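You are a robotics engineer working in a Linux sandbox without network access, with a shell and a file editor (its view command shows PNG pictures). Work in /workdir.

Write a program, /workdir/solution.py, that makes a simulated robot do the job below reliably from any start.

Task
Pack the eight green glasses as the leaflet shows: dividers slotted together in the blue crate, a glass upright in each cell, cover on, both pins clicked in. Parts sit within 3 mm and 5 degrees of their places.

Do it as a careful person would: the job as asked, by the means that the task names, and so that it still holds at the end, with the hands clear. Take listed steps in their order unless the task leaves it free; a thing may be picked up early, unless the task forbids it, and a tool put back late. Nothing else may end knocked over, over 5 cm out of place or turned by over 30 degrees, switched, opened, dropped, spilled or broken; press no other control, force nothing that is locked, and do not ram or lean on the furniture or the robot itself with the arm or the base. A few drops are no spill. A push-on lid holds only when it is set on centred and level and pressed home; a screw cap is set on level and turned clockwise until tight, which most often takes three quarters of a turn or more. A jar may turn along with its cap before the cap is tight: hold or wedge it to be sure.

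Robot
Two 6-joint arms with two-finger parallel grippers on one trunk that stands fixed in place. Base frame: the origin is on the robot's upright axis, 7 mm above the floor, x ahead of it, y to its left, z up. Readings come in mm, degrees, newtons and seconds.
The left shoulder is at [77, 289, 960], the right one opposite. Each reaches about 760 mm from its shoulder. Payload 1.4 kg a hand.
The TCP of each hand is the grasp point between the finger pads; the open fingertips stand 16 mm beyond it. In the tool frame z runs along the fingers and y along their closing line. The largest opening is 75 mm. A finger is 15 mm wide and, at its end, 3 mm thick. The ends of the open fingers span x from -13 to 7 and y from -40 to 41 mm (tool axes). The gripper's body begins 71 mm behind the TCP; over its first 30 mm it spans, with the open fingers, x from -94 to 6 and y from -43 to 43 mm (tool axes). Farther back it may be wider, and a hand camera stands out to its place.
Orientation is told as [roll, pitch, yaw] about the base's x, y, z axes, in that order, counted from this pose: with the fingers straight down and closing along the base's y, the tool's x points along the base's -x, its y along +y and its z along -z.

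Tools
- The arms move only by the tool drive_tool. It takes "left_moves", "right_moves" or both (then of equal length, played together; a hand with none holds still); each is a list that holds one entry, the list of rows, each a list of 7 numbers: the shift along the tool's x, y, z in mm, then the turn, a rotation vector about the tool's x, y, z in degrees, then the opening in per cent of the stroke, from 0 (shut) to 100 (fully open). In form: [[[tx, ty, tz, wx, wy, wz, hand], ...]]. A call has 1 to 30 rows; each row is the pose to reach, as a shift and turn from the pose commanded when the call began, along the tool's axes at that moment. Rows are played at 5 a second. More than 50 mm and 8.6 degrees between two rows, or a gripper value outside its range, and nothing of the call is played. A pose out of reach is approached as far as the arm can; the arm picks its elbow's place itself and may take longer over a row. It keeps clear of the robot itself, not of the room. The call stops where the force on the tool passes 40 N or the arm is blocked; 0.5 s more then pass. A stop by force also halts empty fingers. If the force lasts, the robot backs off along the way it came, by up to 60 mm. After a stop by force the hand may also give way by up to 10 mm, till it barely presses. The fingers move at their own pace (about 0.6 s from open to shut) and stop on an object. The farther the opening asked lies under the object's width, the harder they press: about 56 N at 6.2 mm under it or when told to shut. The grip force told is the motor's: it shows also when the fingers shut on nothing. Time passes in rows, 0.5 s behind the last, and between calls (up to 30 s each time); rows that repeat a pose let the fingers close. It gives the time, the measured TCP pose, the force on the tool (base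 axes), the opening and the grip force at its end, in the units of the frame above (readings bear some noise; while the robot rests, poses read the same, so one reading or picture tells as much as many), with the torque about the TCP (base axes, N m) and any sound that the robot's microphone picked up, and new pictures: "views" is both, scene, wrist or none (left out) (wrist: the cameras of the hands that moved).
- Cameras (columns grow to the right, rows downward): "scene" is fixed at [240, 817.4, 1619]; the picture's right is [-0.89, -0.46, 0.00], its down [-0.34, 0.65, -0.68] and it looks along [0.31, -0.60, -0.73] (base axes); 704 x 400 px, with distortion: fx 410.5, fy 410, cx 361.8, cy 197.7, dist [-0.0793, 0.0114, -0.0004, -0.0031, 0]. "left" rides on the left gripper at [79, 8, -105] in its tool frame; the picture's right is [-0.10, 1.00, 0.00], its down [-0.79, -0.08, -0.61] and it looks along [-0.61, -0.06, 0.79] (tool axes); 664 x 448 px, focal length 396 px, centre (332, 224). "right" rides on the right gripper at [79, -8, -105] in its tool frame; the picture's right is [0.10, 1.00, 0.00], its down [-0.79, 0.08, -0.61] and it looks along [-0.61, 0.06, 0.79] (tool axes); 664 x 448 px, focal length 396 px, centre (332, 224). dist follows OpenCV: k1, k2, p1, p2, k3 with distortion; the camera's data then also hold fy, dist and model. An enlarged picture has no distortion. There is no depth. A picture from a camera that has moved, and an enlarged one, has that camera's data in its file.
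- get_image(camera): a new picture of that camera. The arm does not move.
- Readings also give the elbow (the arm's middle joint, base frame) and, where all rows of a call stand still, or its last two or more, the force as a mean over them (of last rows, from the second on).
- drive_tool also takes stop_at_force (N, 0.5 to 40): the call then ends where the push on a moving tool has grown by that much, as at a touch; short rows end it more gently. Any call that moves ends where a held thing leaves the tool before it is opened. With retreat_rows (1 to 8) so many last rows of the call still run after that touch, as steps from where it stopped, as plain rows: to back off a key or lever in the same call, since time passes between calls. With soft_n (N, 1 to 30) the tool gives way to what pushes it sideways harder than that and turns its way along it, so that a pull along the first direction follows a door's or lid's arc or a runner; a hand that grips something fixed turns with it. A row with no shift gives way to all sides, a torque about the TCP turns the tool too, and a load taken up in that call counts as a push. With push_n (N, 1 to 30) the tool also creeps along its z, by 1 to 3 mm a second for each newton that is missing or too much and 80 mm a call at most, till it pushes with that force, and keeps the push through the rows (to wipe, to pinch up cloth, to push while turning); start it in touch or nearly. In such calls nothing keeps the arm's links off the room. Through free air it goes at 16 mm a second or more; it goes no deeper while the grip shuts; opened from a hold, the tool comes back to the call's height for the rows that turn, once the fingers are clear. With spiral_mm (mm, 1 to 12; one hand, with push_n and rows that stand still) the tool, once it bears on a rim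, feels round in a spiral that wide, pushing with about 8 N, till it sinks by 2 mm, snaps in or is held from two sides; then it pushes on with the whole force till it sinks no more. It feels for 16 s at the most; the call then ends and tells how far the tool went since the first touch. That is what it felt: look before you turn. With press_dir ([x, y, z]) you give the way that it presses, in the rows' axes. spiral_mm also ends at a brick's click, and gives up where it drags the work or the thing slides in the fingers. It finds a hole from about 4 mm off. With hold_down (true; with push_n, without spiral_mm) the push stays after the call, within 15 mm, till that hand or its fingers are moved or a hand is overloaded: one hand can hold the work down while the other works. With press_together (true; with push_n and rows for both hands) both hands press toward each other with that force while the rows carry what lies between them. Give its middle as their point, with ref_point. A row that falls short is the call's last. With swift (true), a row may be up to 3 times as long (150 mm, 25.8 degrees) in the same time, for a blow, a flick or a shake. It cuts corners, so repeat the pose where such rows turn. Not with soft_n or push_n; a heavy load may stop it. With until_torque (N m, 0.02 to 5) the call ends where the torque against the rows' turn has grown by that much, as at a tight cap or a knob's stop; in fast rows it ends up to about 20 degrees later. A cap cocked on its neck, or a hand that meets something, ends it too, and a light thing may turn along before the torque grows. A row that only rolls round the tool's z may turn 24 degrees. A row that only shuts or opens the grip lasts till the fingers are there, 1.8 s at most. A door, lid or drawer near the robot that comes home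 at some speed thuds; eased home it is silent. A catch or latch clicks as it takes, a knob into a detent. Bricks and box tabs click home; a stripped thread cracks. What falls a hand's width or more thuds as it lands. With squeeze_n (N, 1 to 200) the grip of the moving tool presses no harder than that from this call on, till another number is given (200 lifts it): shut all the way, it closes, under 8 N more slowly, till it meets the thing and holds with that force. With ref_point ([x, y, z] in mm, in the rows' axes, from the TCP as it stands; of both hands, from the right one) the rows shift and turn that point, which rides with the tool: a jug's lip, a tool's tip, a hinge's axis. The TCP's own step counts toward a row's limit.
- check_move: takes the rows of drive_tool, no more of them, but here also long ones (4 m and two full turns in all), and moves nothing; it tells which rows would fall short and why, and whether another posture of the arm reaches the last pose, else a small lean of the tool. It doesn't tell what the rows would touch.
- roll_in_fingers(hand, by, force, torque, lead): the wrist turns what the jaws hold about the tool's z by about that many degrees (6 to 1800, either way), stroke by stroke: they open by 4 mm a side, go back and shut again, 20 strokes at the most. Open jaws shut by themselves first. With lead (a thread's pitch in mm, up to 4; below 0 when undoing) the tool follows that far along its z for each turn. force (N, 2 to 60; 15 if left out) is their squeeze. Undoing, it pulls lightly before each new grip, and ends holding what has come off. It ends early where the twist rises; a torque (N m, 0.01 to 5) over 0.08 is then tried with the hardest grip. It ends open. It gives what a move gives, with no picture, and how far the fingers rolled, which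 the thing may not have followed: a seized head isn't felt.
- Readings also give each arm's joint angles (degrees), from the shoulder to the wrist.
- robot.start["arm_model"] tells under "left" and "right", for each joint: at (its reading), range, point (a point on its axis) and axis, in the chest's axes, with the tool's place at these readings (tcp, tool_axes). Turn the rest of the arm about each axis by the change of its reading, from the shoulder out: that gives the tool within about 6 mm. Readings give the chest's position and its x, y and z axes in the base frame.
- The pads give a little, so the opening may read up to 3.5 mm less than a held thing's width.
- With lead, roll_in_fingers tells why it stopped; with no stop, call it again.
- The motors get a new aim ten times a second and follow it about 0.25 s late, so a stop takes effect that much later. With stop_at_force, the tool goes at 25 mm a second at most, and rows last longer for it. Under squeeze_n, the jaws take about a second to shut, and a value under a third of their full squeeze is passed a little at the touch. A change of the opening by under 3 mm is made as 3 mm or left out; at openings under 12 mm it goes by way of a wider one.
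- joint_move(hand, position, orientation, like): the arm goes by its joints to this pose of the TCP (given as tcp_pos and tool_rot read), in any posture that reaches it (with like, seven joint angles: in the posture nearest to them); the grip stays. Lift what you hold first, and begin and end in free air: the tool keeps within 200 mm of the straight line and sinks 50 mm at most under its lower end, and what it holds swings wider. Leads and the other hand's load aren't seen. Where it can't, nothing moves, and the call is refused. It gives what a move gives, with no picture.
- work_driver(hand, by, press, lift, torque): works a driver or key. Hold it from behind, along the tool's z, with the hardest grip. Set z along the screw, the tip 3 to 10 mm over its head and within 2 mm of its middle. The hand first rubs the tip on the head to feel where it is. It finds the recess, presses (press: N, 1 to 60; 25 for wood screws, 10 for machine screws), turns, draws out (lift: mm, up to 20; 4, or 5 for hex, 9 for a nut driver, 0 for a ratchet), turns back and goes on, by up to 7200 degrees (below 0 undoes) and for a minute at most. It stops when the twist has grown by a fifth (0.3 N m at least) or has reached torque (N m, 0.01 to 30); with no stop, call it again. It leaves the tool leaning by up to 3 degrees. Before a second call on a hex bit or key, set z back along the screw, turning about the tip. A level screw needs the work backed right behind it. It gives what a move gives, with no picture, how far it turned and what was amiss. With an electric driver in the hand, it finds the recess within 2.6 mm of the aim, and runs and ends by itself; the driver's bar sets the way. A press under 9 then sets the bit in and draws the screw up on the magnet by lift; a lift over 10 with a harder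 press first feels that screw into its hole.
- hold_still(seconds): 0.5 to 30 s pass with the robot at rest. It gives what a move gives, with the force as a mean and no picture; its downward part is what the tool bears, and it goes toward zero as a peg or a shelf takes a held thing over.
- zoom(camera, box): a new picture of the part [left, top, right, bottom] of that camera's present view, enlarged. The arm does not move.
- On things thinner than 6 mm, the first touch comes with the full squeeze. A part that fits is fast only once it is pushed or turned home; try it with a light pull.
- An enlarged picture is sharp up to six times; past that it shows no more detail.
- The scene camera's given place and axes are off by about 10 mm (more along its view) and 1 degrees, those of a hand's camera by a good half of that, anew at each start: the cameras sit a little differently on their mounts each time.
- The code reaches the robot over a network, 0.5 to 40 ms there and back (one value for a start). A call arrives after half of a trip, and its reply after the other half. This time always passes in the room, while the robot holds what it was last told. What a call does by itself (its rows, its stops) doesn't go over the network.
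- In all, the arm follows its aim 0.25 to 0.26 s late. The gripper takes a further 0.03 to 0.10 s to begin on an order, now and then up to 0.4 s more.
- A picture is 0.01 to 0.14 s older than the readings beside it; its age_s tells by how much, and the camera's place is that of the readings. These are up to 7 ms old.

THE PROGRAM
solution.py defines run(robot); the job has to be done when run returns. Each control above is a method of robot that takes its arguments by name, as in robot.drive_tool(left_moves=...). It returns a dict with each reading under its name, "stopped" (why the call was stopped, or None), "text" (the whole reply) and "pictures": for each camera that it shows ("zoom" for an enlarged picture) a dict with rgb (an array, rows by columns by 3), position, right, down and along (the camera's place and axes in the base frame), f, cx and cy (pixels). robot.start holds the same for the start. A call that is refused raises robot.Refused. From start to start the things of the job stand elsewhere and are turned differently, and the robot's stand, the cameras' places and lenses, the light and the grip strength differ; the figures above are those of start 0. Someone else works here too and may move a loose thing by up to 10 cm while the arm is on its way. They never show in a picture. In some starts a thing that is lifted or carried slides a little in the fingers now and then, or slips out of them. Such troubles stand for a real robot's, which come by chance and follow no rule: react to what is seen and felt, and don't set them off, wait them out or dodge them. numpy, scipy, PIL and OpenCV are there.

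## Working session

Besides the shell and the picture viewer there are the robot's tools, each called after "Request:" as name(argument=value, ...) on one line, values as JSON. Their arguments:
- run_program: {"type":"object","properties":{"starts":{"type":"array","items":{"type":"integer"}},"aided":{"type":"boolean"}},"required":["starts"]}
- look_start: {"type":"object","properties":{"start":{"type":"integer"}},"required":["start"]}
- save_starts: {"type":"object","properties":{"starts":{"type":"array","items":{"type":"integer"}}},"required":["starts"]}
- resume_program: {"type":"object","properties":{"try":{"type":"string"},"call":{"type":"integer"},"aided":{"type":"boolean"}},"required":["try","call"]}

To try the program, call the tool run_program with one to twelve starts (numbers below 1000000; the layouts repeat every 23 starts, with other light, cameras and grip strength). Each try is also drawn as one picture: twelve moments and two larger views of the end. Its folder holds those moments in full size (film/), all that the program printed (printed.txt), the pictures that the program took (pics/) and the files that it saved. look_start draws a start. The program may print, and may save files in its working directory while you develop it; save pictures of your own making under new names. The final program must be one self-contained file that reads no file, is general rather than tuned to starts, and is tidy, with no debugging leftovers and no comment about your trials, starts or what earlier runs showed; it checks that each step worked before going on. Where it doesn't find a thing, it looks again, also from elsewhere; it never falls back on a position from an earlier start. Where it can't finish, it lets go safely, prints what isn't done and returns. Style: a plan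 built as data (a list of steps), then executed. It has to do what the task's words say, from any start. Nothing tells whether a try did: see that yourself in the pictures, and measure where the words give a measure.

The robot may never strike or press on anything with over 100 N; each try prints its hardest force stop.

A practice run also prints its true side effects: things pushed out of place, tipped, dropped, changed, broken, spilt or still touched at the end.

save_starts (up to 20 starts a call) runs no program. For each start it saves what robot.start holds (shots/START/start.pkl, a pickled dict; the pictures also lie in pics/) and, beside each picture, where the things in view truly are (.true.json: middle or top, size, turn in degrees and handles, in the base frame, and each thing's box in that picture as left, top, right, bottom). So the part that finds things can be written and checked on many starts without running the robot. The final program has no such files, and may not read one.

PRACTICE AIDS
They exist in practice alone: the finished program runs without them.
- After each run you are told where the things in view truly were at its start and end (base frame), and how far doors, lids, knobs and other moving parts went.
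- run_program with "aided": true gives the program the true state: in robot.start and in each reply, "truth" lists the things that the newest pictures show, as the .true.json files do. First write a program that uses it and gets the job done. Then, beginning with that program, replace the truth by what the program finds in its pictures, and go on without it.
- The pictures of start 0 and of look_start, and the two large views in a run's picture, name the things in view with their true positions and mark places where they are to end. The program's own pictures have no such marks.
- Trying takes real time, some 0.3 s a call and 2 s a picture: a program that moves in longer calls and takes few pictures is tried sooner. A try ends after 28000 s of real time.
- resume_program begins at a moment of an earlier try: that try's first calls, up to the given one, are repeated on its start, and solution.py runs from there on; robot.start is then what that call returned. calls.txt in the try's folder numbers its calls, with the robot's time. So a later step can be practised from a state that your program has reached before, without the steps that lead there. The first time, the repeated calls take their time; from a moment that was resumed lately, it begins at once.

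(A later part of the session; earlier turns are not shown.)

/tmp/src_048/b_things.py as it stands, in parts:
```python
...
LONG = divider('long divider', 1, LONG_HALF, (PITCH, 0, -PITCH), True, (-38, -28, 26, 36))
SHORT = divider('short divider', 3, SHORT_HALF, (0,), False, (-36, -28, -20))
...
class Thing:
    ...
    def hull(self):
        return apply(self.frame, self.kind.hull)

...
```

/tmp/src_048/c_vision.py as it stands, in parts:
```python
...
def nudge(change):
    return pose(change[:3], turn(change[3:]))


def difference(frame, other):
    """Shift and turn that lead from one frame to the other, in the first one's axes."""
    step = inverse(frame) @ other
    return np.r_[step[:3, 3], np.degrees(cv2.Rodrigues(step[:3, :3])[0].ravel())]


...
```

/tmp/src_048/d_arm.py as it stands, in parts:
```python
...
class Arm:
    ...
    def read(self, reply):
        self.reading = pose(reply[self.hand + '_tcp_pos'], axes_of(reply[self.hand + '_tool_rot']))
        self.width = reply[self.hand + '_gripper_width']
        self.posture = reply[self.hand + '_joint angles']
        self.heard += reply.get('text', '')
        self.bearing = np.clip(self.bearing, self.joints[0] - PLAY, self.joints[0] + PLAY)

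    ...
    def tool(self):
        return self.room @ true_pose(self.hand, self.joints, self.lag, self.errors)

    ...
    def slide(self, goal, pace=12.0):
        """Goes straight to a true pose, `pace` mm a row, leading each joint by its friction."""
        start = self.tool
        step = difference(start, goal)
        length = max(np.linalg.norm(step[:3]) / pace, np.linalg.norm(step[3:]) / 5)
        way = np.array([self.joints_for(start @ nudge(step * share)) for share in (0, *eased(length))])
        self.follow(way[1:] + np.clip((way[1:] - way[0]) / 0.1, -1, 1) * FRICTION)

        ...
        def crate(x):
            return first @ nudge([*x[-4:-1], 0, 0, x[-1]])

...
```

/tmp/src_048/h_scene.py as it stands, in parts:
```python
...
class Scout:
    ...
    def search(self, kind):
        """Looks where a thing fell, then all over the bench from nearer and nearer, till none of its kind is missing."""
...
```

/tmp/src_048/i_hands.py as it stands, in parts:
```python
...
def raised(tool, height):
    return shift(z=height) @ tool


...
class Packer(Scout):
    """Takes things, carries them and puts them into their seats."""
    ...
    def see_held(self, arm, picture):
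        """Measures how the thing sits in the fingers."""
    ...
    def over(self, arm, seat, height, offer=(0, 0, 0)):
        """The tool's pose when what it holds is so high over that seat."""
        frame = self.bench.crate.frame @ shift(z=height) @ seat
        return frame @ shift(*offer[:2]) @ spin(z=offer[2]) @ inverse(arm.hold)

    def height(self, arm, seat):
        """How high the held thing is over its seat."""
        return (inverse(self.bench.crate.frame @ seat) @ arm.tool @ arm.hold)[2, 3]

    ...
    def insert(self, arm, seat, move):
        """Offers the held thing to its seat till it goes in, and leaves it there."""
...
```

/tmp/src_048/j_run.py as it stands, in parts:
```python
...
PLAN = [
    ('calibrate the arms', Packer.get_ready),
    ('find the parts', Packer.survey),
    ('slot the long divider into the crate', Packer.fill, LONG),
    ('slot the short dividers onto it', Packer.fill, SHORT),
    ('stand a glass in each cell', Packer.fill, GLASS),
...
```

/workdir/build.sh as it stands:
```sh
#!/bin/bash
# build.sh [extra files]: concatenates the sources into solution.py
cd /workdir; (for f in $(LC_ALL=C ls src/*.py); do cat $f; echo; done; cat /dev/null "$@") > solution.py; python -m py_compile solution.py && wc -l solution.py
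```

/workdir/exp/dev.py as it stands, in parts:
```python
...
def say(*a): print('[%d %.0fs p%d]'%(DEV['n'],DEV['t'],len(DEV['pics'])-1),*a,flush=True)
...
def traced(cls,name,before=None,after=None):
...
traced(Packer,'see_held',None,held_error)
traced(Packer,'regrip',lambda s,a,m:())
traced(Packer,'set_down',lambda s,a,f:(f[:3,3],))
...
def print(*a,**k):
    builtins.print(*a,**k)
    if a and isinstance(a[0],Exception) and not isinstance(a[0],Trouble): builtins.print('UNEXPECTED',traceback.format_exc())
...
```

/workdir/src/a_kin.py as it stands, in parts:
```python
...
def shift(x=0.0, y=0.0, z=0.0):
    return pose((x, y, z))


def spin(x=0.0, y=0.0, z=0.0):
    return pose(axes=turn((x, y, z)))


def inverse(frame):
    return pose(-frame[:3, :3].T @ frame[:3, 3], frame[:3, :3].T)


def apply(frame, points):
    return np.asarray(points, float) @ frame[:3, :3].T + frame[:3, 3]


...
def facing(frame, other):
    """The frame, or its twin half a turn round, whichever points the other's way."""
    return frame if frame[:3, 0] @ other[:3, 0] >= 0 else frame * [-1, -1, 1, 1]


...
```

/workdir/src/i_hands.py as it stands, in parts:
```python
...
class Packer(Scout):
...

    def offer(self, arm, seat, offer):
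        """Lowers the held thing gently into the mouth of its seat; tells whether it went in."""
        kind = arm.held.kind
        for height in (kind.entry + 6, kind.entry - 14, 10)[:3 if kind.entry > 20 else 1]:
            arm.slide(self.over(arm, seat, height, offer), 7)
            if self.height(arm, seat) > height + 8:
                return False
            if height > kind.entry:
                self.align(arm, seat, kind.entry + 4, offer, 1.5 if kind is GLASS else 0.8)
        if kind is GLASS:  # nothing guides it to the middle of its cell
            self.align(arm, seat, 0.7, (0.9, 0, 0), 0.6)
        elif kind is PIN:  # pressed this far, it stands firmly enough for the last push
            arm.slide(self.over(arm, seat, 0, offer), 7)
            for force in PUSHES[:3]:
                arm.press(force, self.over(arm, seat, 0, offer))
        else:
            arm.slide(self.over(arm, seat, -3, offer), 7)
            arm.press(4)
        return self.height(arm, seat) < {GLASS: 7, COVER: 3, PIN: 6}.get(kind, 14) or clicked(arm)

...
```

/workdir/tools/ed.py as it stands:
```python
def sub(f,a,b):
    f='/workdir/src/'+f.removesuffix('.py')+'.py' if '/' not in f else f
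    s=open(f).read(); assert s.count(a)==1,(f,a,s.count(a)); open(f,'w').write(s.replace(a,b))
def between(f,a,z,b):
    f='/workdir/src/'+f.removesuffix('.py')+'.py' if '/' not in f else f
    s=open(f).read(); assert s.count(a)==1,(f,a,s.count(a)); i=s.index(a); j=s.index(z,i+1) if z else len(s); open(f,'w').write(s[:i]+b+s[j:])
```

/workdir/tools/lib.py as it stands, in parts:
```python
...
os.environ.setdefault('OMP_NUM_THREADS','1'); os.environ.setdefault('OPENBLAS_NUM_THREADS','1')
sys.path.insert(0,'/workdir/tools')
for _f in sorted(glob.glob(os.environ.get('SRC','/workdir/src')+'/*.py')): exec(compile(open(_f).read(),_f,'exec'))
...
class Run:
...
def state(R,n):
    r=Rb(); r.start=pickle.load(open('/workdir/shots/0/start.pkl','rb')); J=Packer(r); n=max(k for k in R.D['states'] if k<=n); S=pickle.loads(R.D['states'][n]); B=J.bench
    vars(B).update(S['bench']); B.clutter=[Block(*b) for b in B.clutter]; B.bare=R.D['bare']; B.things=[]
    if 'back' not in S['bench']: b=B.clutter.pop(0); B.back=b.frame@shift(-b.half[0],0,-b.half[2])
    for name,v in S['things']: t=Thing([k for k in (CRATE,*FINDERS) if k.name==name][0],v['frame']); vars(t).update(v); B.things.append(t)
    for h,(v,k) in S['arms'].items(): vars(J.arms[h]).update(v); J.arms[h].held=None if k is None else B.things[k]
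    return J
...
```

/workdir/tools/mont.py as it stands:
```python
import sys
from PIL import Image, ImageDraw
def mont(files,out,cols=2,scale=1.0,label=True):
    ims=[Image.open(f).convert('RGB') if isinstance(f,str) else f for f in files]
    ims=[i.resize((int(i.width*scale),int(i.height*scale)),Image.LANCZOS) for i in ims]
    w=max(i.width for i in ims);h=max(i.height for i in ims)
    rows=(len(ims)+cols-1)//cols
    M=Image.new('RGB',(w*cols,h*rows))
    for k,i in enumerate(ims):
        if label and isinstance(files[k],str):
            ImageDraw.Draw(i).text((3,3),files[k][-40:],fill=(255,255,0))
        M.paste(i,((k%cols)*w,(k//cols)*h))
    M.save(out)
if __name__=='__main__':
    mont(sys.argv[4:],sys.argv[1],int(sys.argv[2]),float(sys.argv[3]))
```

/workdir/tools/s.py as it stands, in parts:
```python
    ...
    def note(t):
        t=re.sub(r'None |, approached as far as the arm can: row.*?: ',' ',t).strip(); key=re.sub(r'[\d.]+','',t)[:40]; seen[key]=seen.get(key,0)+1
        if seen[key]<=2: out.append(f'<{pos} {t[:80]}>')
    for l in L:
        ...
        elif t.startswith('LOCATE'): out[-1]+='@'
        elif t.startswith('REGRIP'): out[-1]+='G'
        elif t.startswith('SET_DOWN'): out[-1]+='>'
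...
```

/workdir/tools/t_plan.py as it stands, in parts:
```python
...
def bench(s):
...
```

```bash
cd /workdir && cat > tools/t_div.py <<'EOF'
import sys,glob,re,numpy as np
np.set_printoptions(precision=2,suppress=True,linewidth=200)
num=lambda s:[float(x) for x in re.findall(r'-?\d+\.?\d*',s)]
A=[]
for d in sorted(sum((glob.glob(f'/workdir/runs/{a}*') for a in sys.argv[1:]),[])):
    for part in open(d+'/out.txt').read().split('TAKE ')[1:]:
        if 'divider' not in part[:30]: continue
        w=re.search(r'take -> width ([\d.]+)',part); o=re.search(r'offer -> (\w+) .* (\S+)\n',part)
        if not w or not o: continue
        H=re.findall(r'p(\d+)\]   fit see_held (.*)\n.*see_held -> width ([\d.]+) true-est (.*) yaw.* tilt (.*)',part[:o.start()])
        if not H: continue
        f=num(H[0][1]); e=num(H[-1][3]); t=num(H[-1][4]); slid=t[0]-t[1]>1.6 or abs(e[2])>2.5
        A.append((slid,float(w[1])-float(H[-1][2]),*f))
        if slid or o[1]=='False' or float(o[2])>6: print(d[-12:],part[:16],'p'+H[0][0],'w',w[1],H[0][2],H[-1][2],np.array(f),'err',num(H[0][3]),H[0][4],'->',e,H[-1][4],re.findall(r'offer -> (\w)\w+ .* (\S+)\n',part))
A=np.array(A); ok=A[A[:,0]==0,1:]; print(len(ok),len(A)); print(np.percentile(ok,[0,5,50,95,100],axis=0))
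EOF
python3 tools/t_div.py 025 026 027 039 044 045 049; cat src/c_vision.py | sed -n 60,175p; grep -n "def divider_shape" -A32 src/b_shapes.py
```

```text
/025_start10 left short divid p53 w 2.2 2.2 2.2 [ 1.  33.   0.2 -0.   0.  -0.4 -0.3 -0.1] err [-4.5, 2.3, -0.8] 0/0.7 -> [-3.7, 5.6, 0.9] 0/0.1 [('F', '40.8'), ('F', '40.6'), ('F', '40.4'), ('F', '40.6'), ('F', '40.7'), ('F', '40.6'), ('F', '39.5'), ('F', '39.9'), ('F', '39.9'), ('F', '37.7'), ('F', '40.9'), ('T', '-2.3')]
s/025_start2 left short divid p69 w 2.3 2.3 2.3 [ 0.89 31.    0.8  -0.1   0.2  -0.1   0.5  -0.4 ] err [1.4, -1.9, -2.9] 5/0.7 -> [-0.8, 0.4, -1.3] 4/0.1 [('F', '20.4'), ('F', '20.4'), ('F', '40.5'), ('F', '18.7'), ('T', '5.3')]
s/025_start3 left long divide p38 w 2.2 2.2 2.2 [ 0.93 39.    0.    0.1  -0.2  -0.4   0.4   0.2 ] err [-1.1, -2.2, -2.1] 0/1.0 -> [0.0, -0.1, -0.4] 1/0.2 [('F', '24.6'), ('F', '36.1'), ('F', '28.2'), ('F', '27.1'), ('F', '25.2'), ('F', '25.1'), ('T', '0.2')]
/026_start13 left short divid p73 w 2.2 2.2 2.2 [ 1.  29.  -0.6  0.1 -0.3 -0.1 -0.3  0.2] err [0.5, -3.4, -2.0] 1/0.8 -> [0.1, -0.3, -1.8] 2/0.2 [('T', '1.9')]
/026_start16 left short divid p80 w 2.0 2.0 2.0 [ 1.  28.  -1.4  0.3 -0.4 -0.5 -0.6  0.2] err [3.7, -2.4, -7.7] 0/1.1 -> [0.2, 2.6, -6.0] 1/1.1 [('T', '5.3')]
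/026_start17 left long divide p45 w 2.2 2.2 2.2 [ 0.78 36.   -0.5  -0.1  -0.4  -0.4   0.1   0.1 ] err [-1.7, 0.0, -1.7] 0/0.7 -> [-2.0, -0.4, -0.2] 0/0.2 [('F', '37.1'), ('T', '-0.2')]
/026_start19 left long divide p50 w 2.2 2.2 2.2 [ 0.8 39.   0.  -0.1 -0.  -0.4  0.1  0. ] err [1.7, 3.7, -1.1] 0/1.0 -> [-1.0, 0.8, -4.2] 3/0.1 [('T', '6.3')]
/027_start29 left long divide p46 w 2.1 2.1 2.1 [ 0.74 37.   -0.5  -0.1  -0.   -0.4   0.3  -0.1 ] err [1.6, -0.0, -5.8] 3/1.7 -> [-1.1, -0.1, -2.3] 2/0.3 [('F', '40.0'), ('T', '4.3')]
/027_start37 left short divid p66 w 2.2 2.2 2.2 [ 1.  34.  -0.7 -0.1 -0.5 -0.5  0.  -0.3] err [-0.2, 3.0, -0.1] 0/0.8 -> [-1.2, -0.0, 0.4] 0/0.2 [('F', '38.4'), ('T', '-0.7')]
/027_start39 left short divid p66 w 1.9 1.9 1.9 [ 1.  34.   0.4  0.4  0.5 -0.2 -1.1  0.3] err [2.6, 3.3, -7.4] 0/0.9 -> [0.8, 2.5, -7.1] 3/1.4 [('T', '6.4')]
/027_start39 left short divid p77 w 1.9 1.9 1.9 [ 1.  35.  -0.4  0.4  0.2 -0.3 -1.5  0.4] err [1.3, -0.8, -2.9] 0/1.5 -> [0.5, 4.3, -7.7] 2/0.3 [('F', '45.9'), ('F', '42.1'), ('F', '7.6'), ('F', '45.5'), ('F', '7.8'), ('F', '44.5'), ('T', '0.6')]
/039_start29 left long divide p42 w 2.1 2.1 2.1 [ 0.73 36.   -0.4  -0.1   0.   -0.5   0.4  -0.2 ] err [-62.0, -94.4, -3.2] 2/1.0 -> [0.1, 0.2, -3.0] 2/0.3 [('T', '4.4')]
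/039_start46 left long divide p60 w 2.2 2.2 2.2 [ 0.8 39.  -0.1  0.  -0.1 -0.4 -0.1  0.6] err [2.9, 0.1, -1.4] 0/1.0 -> [-0.5, 0.2, 0.1] 0/0.3 [('F', '38.8'), ('T', '-1.0')]
/044_start26 left long divide p38 w 2.3 2.3 2.0 [ 0.8 41.   0.7 -0.1  0.5 -0.4 -0.5  0.2] err [-0.7, -2.9, -2.1] 2/0.9 -> [-2.8, 0.9, -3.8] 3/0.2 [('F', '28.2'), ('F', '12.3'), ('F', '22.2'), ('F', '24.5'), ('F', '23.4'), ('F', '23.1'), ('F', '39.1'), ('F', '38.2'), ('F', '38.9'), ('F', '37.4'), ('F', '38.0'), ('F', '37.2'), ('F', '38.1'), ('F', '37.2'), ('F', '37.4'), ('F', '36.7'), ('F', '26.7'), ('F', '27.6'), ('F', '19.3'), ('F', '19.1'), ('F', '7.4'), ('F', '8.8'), ('F', '8.1'), ('F', '7.7')]
/044_start26 left long divide p120 w 2.3 2.3 2.3 [ 0.69 35.   -0.7  -0.3  -0.7  -0.7   1.   -0.2 ] err [-2.0, 2.7, 0.2] 3/1.2 -> [0.7, -0.5, 3.7] 3/0.0 [('F', '12.2'), ('F', '13.3'), ('F', '20.9'), ('F', '21.0'), ('F', '20.0'), ('F', '19.8'), ('T', '-0.3')]
/044_start29 left short divid p64 w 2.1 2.1 2.1 [ 1.  30.  -0.2 -0.1 -0.2 -0.3 -0.1 -0.2] err [2.1, -0.1, -1.6] 0/0.7 -> [-0.7, 0.2, -3.3] 4/0.3 [('F', '21.1'), ('F', '21.9'), ('F', '40.4'), ('F', '21.1'), ('F', '21.8'), ('F', '46.9'), ('T', '0.4')]
/044_start61 left short divid p76 w 2.1 2.1 2.1 [ 0.91 39.   -0.1  -0.2  -0.2  -0.1  -0.1  -0.  ] err [-2.4, -0.1, -2.5] 0/0.4 -> [-0.3, -0.9, -2.7] 3/0.2 [('T', '2.9')]
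/044_start61 left short divid p90 w 2.1 2.1 2.1 [ 0.88 36.   -0.5  -0.2  -0.4  -0.2  -0.3  -0.1 ] err [-0.1, 2.2, 0.9] 0/1.2 -> [-0.4, -0.0, -4.4] 5/1.1 [('F', '26.4'), ('F', '40.8'), ('F', '49.8'), ('F', '28.9'), ('F', '32.0'), ('F', '19.1'), ('T', '2.1')]
/044_start62 left short divid p81 w 2.0 2.0 2.0 [ 1.  28.  -1.8  0.2 -0.6 -0.2 -0.9 -0.1] err [4.1, -0.2, -6.9] 0/0.7 -> [0.9, 3.5, -6.4] 1/1.1 [('T', '5.9')]
/045_start55 left short divid p55 w 2.2 2.2 2.2 [ 1.  34.  -0.9 -0.2 -0.6 -0.4 -0.2 -0.4] err [-2.2, 2.7, -0.7] 0/0.8 -> [0.2, -0.1, -0.8] 3/0.3 [('T', '2.6')]
/045_start63 left long divide p44 w 2.2 2.2 2.2 [ 0.82 41.   -0.2  -0.2  -0.4  -0.5   0.3  -0.1 ] err [-2.0, -0.3, 0.6] 0/0.7 -> [-0.3, -0.3, 1.4] 1/0.2 [('F', '30.2'), ('F', '28.7'), ('T', '-0.7')]
/045_start70 left short divid p77 w 2.2 2.2 2.2 [ 1.  34.  -0.1 -0.1 -0.2 -0.1  0.1  0. ] err [-0.3, -4.9, -0.8] 0/0.7 -> [-0.6, -0.2, -0.9] 0/0.3 [('F', '40.4'), ('T', '1.0')]
049_start103 left short divid p78 w 2.3 2.3 2.3 [ 1.  34.   0.  -0.1 -0.1 -0.4 -0.1 -0.1] err [1.1, -1.7, -2.5] 0/0.7 -> [0.5, -0.1, -3.1] 3/0.3 [('T', '9.1')]
049_start104 left long divide p42 w 2.2 2.2 2.2 [ 0.76 38.   -0.6  -0.1  -0.5   0.    0.8  -0.  ] err [-0.8, 2.2, 0.0] 0/1.0 -> [-0.3, -0.2, 0.3] 1/0.4 [('F', '25.9'), ('F', '23.9'), ('T', '3.3')]
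049_start104 left short divid p68 w 2.4 2.4 2.4 [ 0.89 31.    0.4  -0.1   0.1  -0.3   0.3  -0.2 ] err [-0.8, 4.3, -3.2] 2/1.0 -> [0.2, -0.7, -0.8] 2/0.2 [('T', '1.0')]
049_start104 left short divid p77 w 2.4 2.0 2.0 [ 0.89 33.    1.6   0.1   0.5   0.1   1.   -0.3 ] err [-0.1, 3.8, -5.3] 7/1.1 -> [0.2, -2.8, -4.2] 5/0.1 [('F', '26.8')]
049_start108 left long divide p44 w 2.2 2.2 2.2 [ 0.75 38.   -0.2  -0.1  -0.1  -0.2   0.2   0.  ] err [2.6, 4.3, -2.1] 0/1.0 -> [0.1, -0.4, -4.4] 2/0.3 [('T', '3.3')]
049_start110 left short divid p66 w 2.1 2.1 2.1 [ 1.  35.   0.1 -0.  -0.  -0.5 -0.1 -0. ] err [2.1, -4.6, -0.8] 1/1.2 -> [0.0, 0.6, -3.1] 4/0.3 [('F', '22.1'), ('F', '18.6'), ('T', '-0.5')]
229 249
[[-0.1   0.65 27.   -1.4  -0.4  -0.8  -0.8  -0.8  -0.9 ]
 [ 0.    0.78 29.   -0.9  -0.2  -0.6  -0.6  -0.4  -0.5 ]
 [ 0.    1.   34.   -0.2  -0.1  -0.2  -0.4   0.   -0.1 ]
 [ 0.    1.   43.    0.4   0.1   0.2  -0.1   0.5   0.3 ]
 [ 0.3   1.   46.    1.7   0.4   0.7   0.2   2.2   0.6 ]]
    red, green, blue = cv2.split(cv2.log(cv2.GaussianBlur(as_float(picture), (0, 0), 0.8) + 10))
    if colour == 'blue':
        found = (blue - red > 0.33) & (blue - green > 0.13)
    elif colour == 'yellow':
        found = (green - blue > 0.36) & (red - green > -0.09) & (red - green < 0.45)
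    elif colour == 'red':
        found = (red - green > 0.5) & (green - blue < 0.3)
    elif colour == 'teal':
        found = (green - red > 0.3) & (green - blue < 0.35 * (green - red)) & (blue - green < 0.1)
    else:
        found = (green - red > 0.1) & (green - (red + blue) / 2 > 0.09) & (green - blue > 0.35 * (green - red))
    return found.astype(np.uint8)


def sample(image, pixels, how=cv2.INTER_LINEAR):
    pixels = np.asarray(pixels, np.float32)
    if not pixels.size:
        return np.zeros(pixels.shape[:-1] + image.shape[2:], image.dtype)
    rows = pixels.reshape(len(pixels) if pixels.ndim > 2 else 1, -1, 2)
    return cv2.remap(image, rows, None, how).reshape(pixels.shape[:-1] + image.shape[2:])


def seek_edges(picture, shape, frame, reach):
    """Looks across each visible edge of the shape for that edge in the picture.

    Gives the points whose edge was found, its pixel, normal and cue there, and how many were sought.
    """
    edges = shape(apply(inverse(frame), picture.eye[:3, 3]))
    edges = keep(edges, picture.sees(apply(frame, edges.points)))
    if len(edges.cue) < 4:
        return None
    pixels = picture.project(apply(frame, edges.points))
    along = unit(picture.project(apply(frame, edges.points + 0.1 * edges.along)) - pixels)
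    normal = along[:, ::-1] * [-1, 1]
    normal[((picture.project(apply(frame, edges.points + 0.1 * edges.side)) - pixels) * normal).sum(1) < 0] *= -1
    rim = int(np.clip(3.6 * picture.focal / np.linalg.norm(apply(frame, edges.points[0]) - picture.eye[:3, 3]), 4, 14))
    offsets = np.arange(-round(2 * reach) - rim, round(2 * reach) + rim + 1) / 2
    spots = pixels[:, None] + normal[:, None] * offsets[:, None]
    profile = sum(picture.colours(spots + k * along[:, None]) for k in (-1.2, 0, 1.2)) / 3

    level = profile[..., :3].mean((1, 2), keepdims=True) + 1
    profile[..., :3] = (profile[..., :3] / level) ** 2.2 * level / 2.2  # blur is even only in linear light

    def moved(by):
        return profile[:, rim + by:profile.shape[1] - rim + by]

    step = moved(2) - moved(-2)
    strength = np.einsum('nmc,nc->nm', step, CUE_WEIGHTS[edges.cue])
    strength[edges.cue == ANY] = np.linalg.norm(step[edges.cue == ANY, :, :3], axis=2)
    if RIM in edges.cue:
        core = np.mean([moved(k) for k in range(-(rim // 3), rim // 3 + 1)], 0)
        strength[edges.cue == RIM] = (core - (moved(rim) + moved(-rim)) / 2)[edges.cue == RIM, :, 3]
    offsets = offsets[rim:-rim]
    middle = strength[:, 1:-1]
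    peaks = (middle >= strength[:, :-2]) & (middle > strength[:, 2:]) & (middle > 7)
    outside = moved(-4)[:, 1:-1]  # a silhouette hardly has the thing's own colour there
    peaks &= (edges.cue != RED)[:, None] | (outside[..., 0] < 3 * outside[..., 1])
    merit = np.sqrt(np.where(peaks, middle, 0)) * np.exp(-0.5 * (offsets[1:-1] / reach) ** 2)
    merit /= 1 + (edges.cue == YELLOW)[:, None] * (np.maximum(outside @ CUE_WEIGHTS[YELLOW], 0) / 15) ** 2
    found = np.flatnonzero(peaks.any(1))
    best = merit[found].argmax(1) + 1
    before, top, after = (strength[found, best + k] for k in (-1, 0, 1))
    offset = offsets[best] + 0.25 * (before - after) / (before - 2 * top + after)
    return (edges.points[found], pixels[found] + normal[found] * offset[:, None], normal[found],
            edges.cue[found], len(pixels))


def nudge(change):
    return pose(change[:3], turn(change[3:]))


def difference(frame, other):
    """Shift and turn that lead from one frame to the other, in the first one's axes."""
    step = inverse(frame) @ other
    return np.r_[step[:3, 3], np.degrees(cv2.Rodrigues(step[:3, :3])[0].ravel())]


def misfit(picture, frame, points, pixels, normal):
    """How far the edges lie from where they were found, and how that changes with the frame."""
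    local = inverse(picture.eye) @ frame
    seen = apply(local, points)
    scale = picture.focal / seen[:, 2:]
    error = ((pixels - seen[:, :2] * scale - picture.centre) * normal).sum(1)
    slope = np.c_[normal, -(normal * seen[:, :2]).sum(1) / seen[:, 2]] * scale @ local[:3, :3]
    return error, np.c_[slope, np.radians(np.cross(points, slope))]


def fit(pictures, shape, guess, freedom, reaches=(12, 7, 4, 2.5), start=None):
    """Moves the shape onto its edges in the pictures; `freedom` is how far the guess may be off."""
    frame = guess if start is None else start
    prior = np.diag(1 / np.square([*freedom, 0.25]))  # the last unknown is how far edges bleed, in pixels
    for reach in reaches:
        found = [(p, seek_edges(p, shape, frame, reach)) for p in pictures]
        found = [(p, edges) for p, edges in found if edges]
        if not found:
            return Fit(guess, 0.0, 0, np.linalg.inv(prior)[:6, :6])
        signed, bleed = np.concatenate([edges[3] != ANY for _, edges in found]), 0.0
        for _ in range(4):
            error, slope = map(np.concatenate, zip(*(misfit(p, frame, *edges[:3]) for p, edges in found)))
            slope, left = np.c_[slope, signed], error - bleed * signed
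            weighted = slope.T / (1 + (3 * left / reach) ** 2) ** 2 * (2.5 / reach) ** 2
            spread = np.linalg.inv(weighted @ slope + prior)
            *change, bleed = spread @ (weighted @ error - prior @ np.r_[difference(guess, frame), 0])
            frame = frame @ nudge(change)
    count = int((abs(left) < 0.4 * reach).sum())
    return Fit(frame, count / sum(edges[4] for _, edges in found), count, spread[:6, :6])


def refit(picture, shape, guess, slack, freedom, jumps=(), margin=0.06):
    """Fits a shape whose edges may be `slack` mm from the guess; a jump away from it has to gain by the margin."""
    reach = max(slack * picture.scale(guess[:3, 3]), 4)
    reaches = np.geomspace(reach, 2.5, 2 + int(2 * math.log(reach / 2.5)))
    first = fit([picture], shape, guess, freedom, reaches)
    others = [fit([picture], shape, guess @ jump, freedom, reaches) for jump in jumps if first.share < 0.97 - margin]
    better = [other for other in others if other.share > first.share + margin and other.count > first.count]
    return max(better, key=lambda found: found.share, default=first)
201:def divider_shape(half, slots, slots_up):
202-    edge = [(half, 36), (half - 2, 40)]
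203-    for x in slots:
204-        edge += [(x + 3.8, 40), (x + 1.8, 36), (x + 1.8, 19.5), (x - 1.8, 19.5), (x - 1.8, 36), (x - 3.8, 40)]
205-    outline = [(2 - half, 0), (half - 2, 0), (half, 2)] + edge + [(2 - half, 40), (-half, 36), (-half, 2)]
206-    if slots_up:
207-        return Plate(outline, 1.5, YELLOW)
208-    creases = mirrored(line((half, -0.9, 38), (half, 0.9, 38), (-1, 0, 1), BRIGHT, 0.42), 0)
209-    return together([Plate([(-x, DIVIDER_HEIGHT - z) for x, z in outline], 1.5, YELLOW),
210-                     lambda eye: keep(creases, creases.points[:, 0] * eye[0] > half ** 2)])
211-
212-
213-def divider_top(half):
214-    """The lit upper face, which is what shows of a divider in the crate."""
215-    edges = mirrored(line((8, 1.5, DIVIDER_HEIGHT), (half - 6, 1.5, DIVIDER_HEIGHT), (0, -1, 0), BRIGHT, 5), 0, 1)
216-    edges = keep(edges, abs(edges.points[:, 0] % PITCH - PITCH / 2) < 26)
217-    return lambda eye: edges
218-
219-
220-def cover_shape():
221-    top = mirrored(join([line((0, 64.9, 39.4), (132, 64.9, 39.4), (0, -1, 0), BRIGHT),
222-                         line((132.8, 0, 39.4), (132.8, 64, 39.4), (-1, 0, 0), BRIGHT)]), 0, 1)
223-    tabs = mirrored(join([line((165.2, 0, TAB), (165.2, TAB_WIDTH - 1, TAB), UP, ANY, 3),
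224-                          line((COVER_LENGTH + 2, TAB_WIDTH, TAB), (164, TAB_WIDTH, TAB), UP, ANY)]), 0, 1)
225-    holes = mirrored(circle(np.array([HOLE, 0, TAB]), 5.05, 1, BRIGHT, 16), 0)
226-    blocks = np.array([box(HANDLE_LENGTH, 7, COVER_HEIGHT, HANDLE_TOP), box(COVER_LENGTH, COVER_WIDTH, 0, 40)])
227-    return together([rounded(Boxy(top, blocks[:1]), 1.3), Boxy(join([tabs, holes]), blocks),
228-                     rounded(Plate([(-32, 44), (32, 44), (32, 62), (-32, 62)], 4, DARK), 2.9)])
229-
230-
231-def holder_shape():
232-    length, width, height = HOLDER_SIZE
233-    top = mirrored(join([line((0, width, height), (length - 2, width, height), UP, ANY),
```

```bash
cd /workdir && cat > tools/t_jam.py <<'EOF'
from lib import *
import re
for d in sorted(sum((glob.glob(f'/workdir/runs/{a}*') for a in sys.argv[1:]),[])):
    R=None
    for part in open(d+'/out.txt').read().split('TAKE ')[1:]:
        if 'divider' not in part[:30]: continue
        O=[(int(n),int(k),r,float(h)) for n,k,r,h in re.findall(r'\[(\d+) \d+s p(\d+)\] offer -> (\w)\w+ .* (\S+)\n',part)][:2]
        for n,k,r,h in O:
            if not 6<h<36: continue
            R=R or Run(d); J=state(R,n); a=J.arms[part.split()[0]]; kind=LONG if 'long' in part[:20] else SHORT
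            a.read(R.D['calls'][n-1][2]); a.aim=a.reading; hold=R.P[k]['hold']
            C=[F for kk,w,e,F,G in R.D['fits'] if w=='see_crate' and kk<=k][-1]; F=inverse(C)@a.tool@hold; L=kind.hull[:,0].max()
            ends=apply(F,[(-L,0,0),(L,0,0)]); e=re.findall(r'p%d\] see_held.*true-est (.*)'%k,part)
            e2=re.findall(r'p%d\] see_held.*true-est (.*)'%(k+1),part)
            print(d[-12:],kind.name[:2],r,h,'grip x %.0f'%inverse(hold)[0,3],'ends z',(ends[:,2]-4).round(),'lat',(ends[:,int(kind is LONG)]+32)%64-32,*e,'|',*e2)
EOF
python3 tools/t_jam.py 025 026 027 039 044 045 049; sed -n 7,50p runs/049_start104/out.txt | grep -v "  fit" | cut -c1-150
```

```text
s/025_start2 sh F 20.4 grip x -35 ends z [20. 20.] lat [-0.4  -0.56] [-0.8  0.4 -1.3] yaw 0.1 tilt 4/0.1 | [ 1.9 -0.  -1.3] yaw -1.1 tilt 3/0.2
s/025_start2 sh F 20.4 grip x -35 ends z [20. 21.] lat [ 0.   -0.54] [ 1.9 -0.  -1.3] yaw -1.1 tilt 3/0.2 | [-0.9  0.5 -1.6] yaw 0.0 tilt 4/0.4
s/025_start3 lo F 24.6 grip x 26 ends z [26. 23.] lat [-0.66 -0.47] [ 0.  -0.1 -0.4] yaw 0.2 tilt 1/0.2 | [-3.3  1.2 -3.7] yaw -0.0 tilt 5/0.8
/026_start19 lo T 6.3 grip x -28 ends z [4. 8.] lat [-0.69  1.09] [-1.   0.8 -4.2] yaw -1.1 tilt 3/0.1 |
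/027_start39 sh T 6.4 grip x -36 ends z [7. 5.] lat [-0.42 -0.56] [ 0.8  2.5 -7.1] yaw 0.1 tilt 3/1.4 |
/044_start26 lo F 28.2 grip x 28 ends z [23. 33.] lat [-8.87 -8.87] [-2.8  0.9 -3.8] yaw -0.1 tilt 3/0.2 | [ 0.5 -0.1 -0.3] yaw -0.3 tilt 6/8.9
/044_start26 lo F 12.3 grip x 27 ends z [11. 13.] lat [-0.25 -0.51] [-0.3  0.2 -1.1] yaw -0.1 tilt 3/0.2 | [ 0.5  1.3 -0.7] yaw -1.0 tilt 3/0.3
/044_start26 lo F 12.2 grip x 24 ends z [12. 12.] lat [1.48 1.19] [ 0.7 -0.5  3.7] yaw -0.0 tilt 3/0.0 | [ 0.8 -1.   3.7] yaw -0.1 tilt 3/0.5
/044_start26 lo F 13.3 grip x 25 ends z [12. 13.] lat [1.54 0.16] [ 1.2 -1.1  3.2] yaw -0.0 tilt 3/0.2 | [-1.8 -2.3  3.3] yaw -0.1 tilt 3/0.5
/044_start29 sh F 21.1 grip x -37 ends z [20. 21.] lat [-0.55 -0.49] [-0.7  0.2 -3.3] yaw -0.2 tilt 4/0.3 | [ 1.3  2.3 -2. ] yaw 0.9 tilt 4/0.1
/044_start29 sh F 21.9 grip x -37 ends z [22. 21.] lat [-0.56 -0.84] [-0.3  0.7 -2.8] yaw -0.2 tilt 4/0.4 | [ 1.3  1.  -2.6] yaw -0.2 tilt 4/0.1
/044_start61 sh F 26.4 grip x -29 ends z [25. 25.] lat [1.39 2.33] [-0.4 -0.  -4.4] yaw 0.0 tilt 5/1.1 | [-3.8 -4.8 -3.1] yaw -0.4 tilt 7/1.4
/045_start63 lo F 30.2 grip x -28 ends z [28. 32.] lat [ 0.06 -1.3 ] [-0.3 -0.3  1.4] yaw -0.0 tilt 1/0.2 | [-0.7 -0.7  2.4] yaw 0.1 tilt 3/0.9
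/045_start63 lo F 28.7 grip x -28 ends z [21. 35.] lat [-9.45 -8.74] [-1.8 -0.1  2.6] yaw 0.0 tilt 2/0.1 |
049_start103 sh T 9.1 grip x -36 ends z [8. 9.] lat [-1.56 -1.89] [ 0.5 -0.1 -3.1] yaw -0.9 tilt 3/0.3 |
049_start104 lo F 25.9 grip x -28 ends z [21. 30.] lat [-5.98 -5.24] [-0.3 -0.2  0.3] yaw -0.0 tilt 1/0.4 | [-0.7 -0.7  1.9] yaw 0.2 tilt 5/1.4
049_start104 lo F 23.9 grip x -27 ends z [19. 28.] lat [-3.88 -3.8 ] [-2.1 -0.4  2. ] yaw 0.0 tilt 3/0.2 |
049_start104 sh F 26.8 grip x -34 ends z [26. 27.] lat [0.94 1.32] [ 0.2 -2.8 -4.2] yaw 0.2 tilt 5/0.1 | [  0.2 -32.1  -8.7] yaw -1.8 tilt 8/3.0
049_start110 sh F 22.1 grip x -35 ends z [21. 23.] lat [ 0.08 -0.19] [ 0.   0.6 -3.1] yaw -0.1 tilt 4/0.3 | [ 1.3  0.1 -2.9] yaw -0.2 tilt 4/0.7
049_start110 sh F 18.6 grip x -36 ends z [18. 19.] lat [-0.83 -1.29] [ 0.3 -0.2 -2.9] yaw -0.1 tilt 4/0.3 |
[90 168s p39] TAKE left long divider [507.6 413.5 776.1] tilt 0 lean 5 cost 0.9 grip 22
[97 178s p41] take -> width 2.2 lag [-0.1  0.4  0.1 -0.3 -0.1 -0.2]
[99 180s p42] see_held -> width 2.2 true-est [-0.8  2.2  0. ] yaw 0.9 tilt 0/1.0
[101 184s p43] see_held -> width 2.2 true-est [-0.2  0.3  0.9] yaw 0.5 tilt 1/0.1
[105 188s p44] see_held -> width 2.2 true-est [-0.7 -0.9  0.9] yaw 0.1 tilt 1/0.7
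[107 189s p45] see_held -> width 2.2 true-est [-0.3 -0.2  0.3] yaw -0.0 tilt 1/0.4
[109 192s p45] offer -> False (0, 0, 0) 25.9
[112 195s p46] see_held -> width 2.2 true-est [-0.7 -0.7  1.9] yaw 0.2 tilt 5/1.4
[116 199s p47] see_held -> width 2.2 true-est [-2.1  0.3  1.3] yaw 0.2 tilt 3/0.7
[119 201s p48] see_held -> width 2.2 true-est [-2.1 -0.4  2. ] yaw 0.0 tilt 3/0.2
[121 204s p48] offer -> False (0, 0, 0) 23.9
[122 206s p48] REGRIP
[135 222s p51] see_held -> width 2.2 true-est [-0.9  2.9 -3. ] yaw 0.1 tilt 1/0.5
[137 226s p52] see_held -> width 2.0 true-est [ 0.4 -0.1 -4. ] yaw 0.4 tilt 2/0.4
[141 230s p53] see_held -> width 2.0 true-est [ 0.2 -0.4 -3.2] yaw 0.0 tilt 1/0.3
[143 230s p54] see_held -> width 2.0 true-est [-0.5 -0.7 -3.9] yaw -0.1 tilt 1/0.3
[147 236s p54] offer -> True [0. 0. 0.] 3.3
[152 244s p55] insert -> TRUE [array([-0.,  0.,  0.,  0.]), array([404.7, -62. ,   4. ,   0. ])]
```

```bash
cd /workdir && cat > /tmp/e.py <<'EOF'
import sys; sys.path.insert(0,'/workdir/tools')
from ed import *
sub('i_hands','''    def offer(self, arm, seat, offer):
''','''    def rock(self, arm, seat, offer):
        """Rocks a divider that has turned in the fingers and jams between the crate's walls; tells whether it sank."""
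        hold = arm.hold
        if abs((inverse(self.bench.crate.frame) @ arm.tool @ hold)[2, 0]) > 0.025:  # one end rests on the rim
            return False
        for pitch in (-3, 3, -6, 6, -9, 9, 0):
            arm.hold = hold @ spin(y=pitch * np.sign(inverse(hold)[0, 3]))
            arm.slide(self.over(arm, seat, 0, offer), 7)
            if self.height(arm, seat) < 10:
                return True
        return False

    def offer(self, arm, seat, offer):
''')
sub('i_hands','''            if self.height(arm, seat) > height + 8:
                return False
''','''            if self.height(arm, seat) > height + 8:
                if not (kind in (LONG, SHORT) and height == 10 and self.rock(arm, seat, offer)):
                    return False
''')
sub('/workdir/exp/dev.py','''traced(Packer,'regrip',''','''traced(Packer,'rock',lambda s,a,seat,o:('%.1f'%s.height(a,seat),'%.3f'%(inverse(s.bench.crate.frame)@a.tool@a.hold)[2,0]),lambda s,r,a,seat,o:(r,'%.1f'%s.height(a,seat)))
traced(Packer,'regrip',''')
sub('/workdir/tools/s.py','''        elif t.startswith('REGRIP')''','''        elif t.startswith('rock ->'): out[-1]+='~'+t[8]
        elif t.startswith('REGRIP')''')
EOF
python3 /tmp/e.py; cat > exp/e_crook.py <<'EOF'

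del PLAN[4:7]
_close=Packer.close_on
def crooked(self,arm,thing,move):
    if thing.kind in(LONG,SHORT) and not hasattr(thing,'crooked'):
        rng=np.random.default_rng(int(abs(arm.tool[0,3]*1000))); a=rng.uniform(4,8)*rng.choice([-1,1]); old=arm.tool; thing.crooked=a
        arm.slide(raised(old,rng.uniform(0,3))@shift(z=8)@spin(y=a)@shift(z=-8)); thing.frame=old@nudge(difference(old,arm.tool)*[1,0,1,0,1,0])@inverse(old)@thing.frame; say('NOTE %.0f'%a)
    return _close(self,arm,thing,move)
def crooked2(self,arm,thing,move):
    f=thing.frame; crooked(self,arm,thing,move); thing.frame=facing(f,thing.frame) if thing.kind in(LONG,SHORT) else thing.frame
Packer.close_on=crooked2
EOF
sed -i "s/if seen\[key\]<=2:/if seen[key]<=2 or 'NOTE' in t:/" tools/s.py; ./build.sh exp/dev.py exp/e_crook.py
```

```text
2464 solution.py
```

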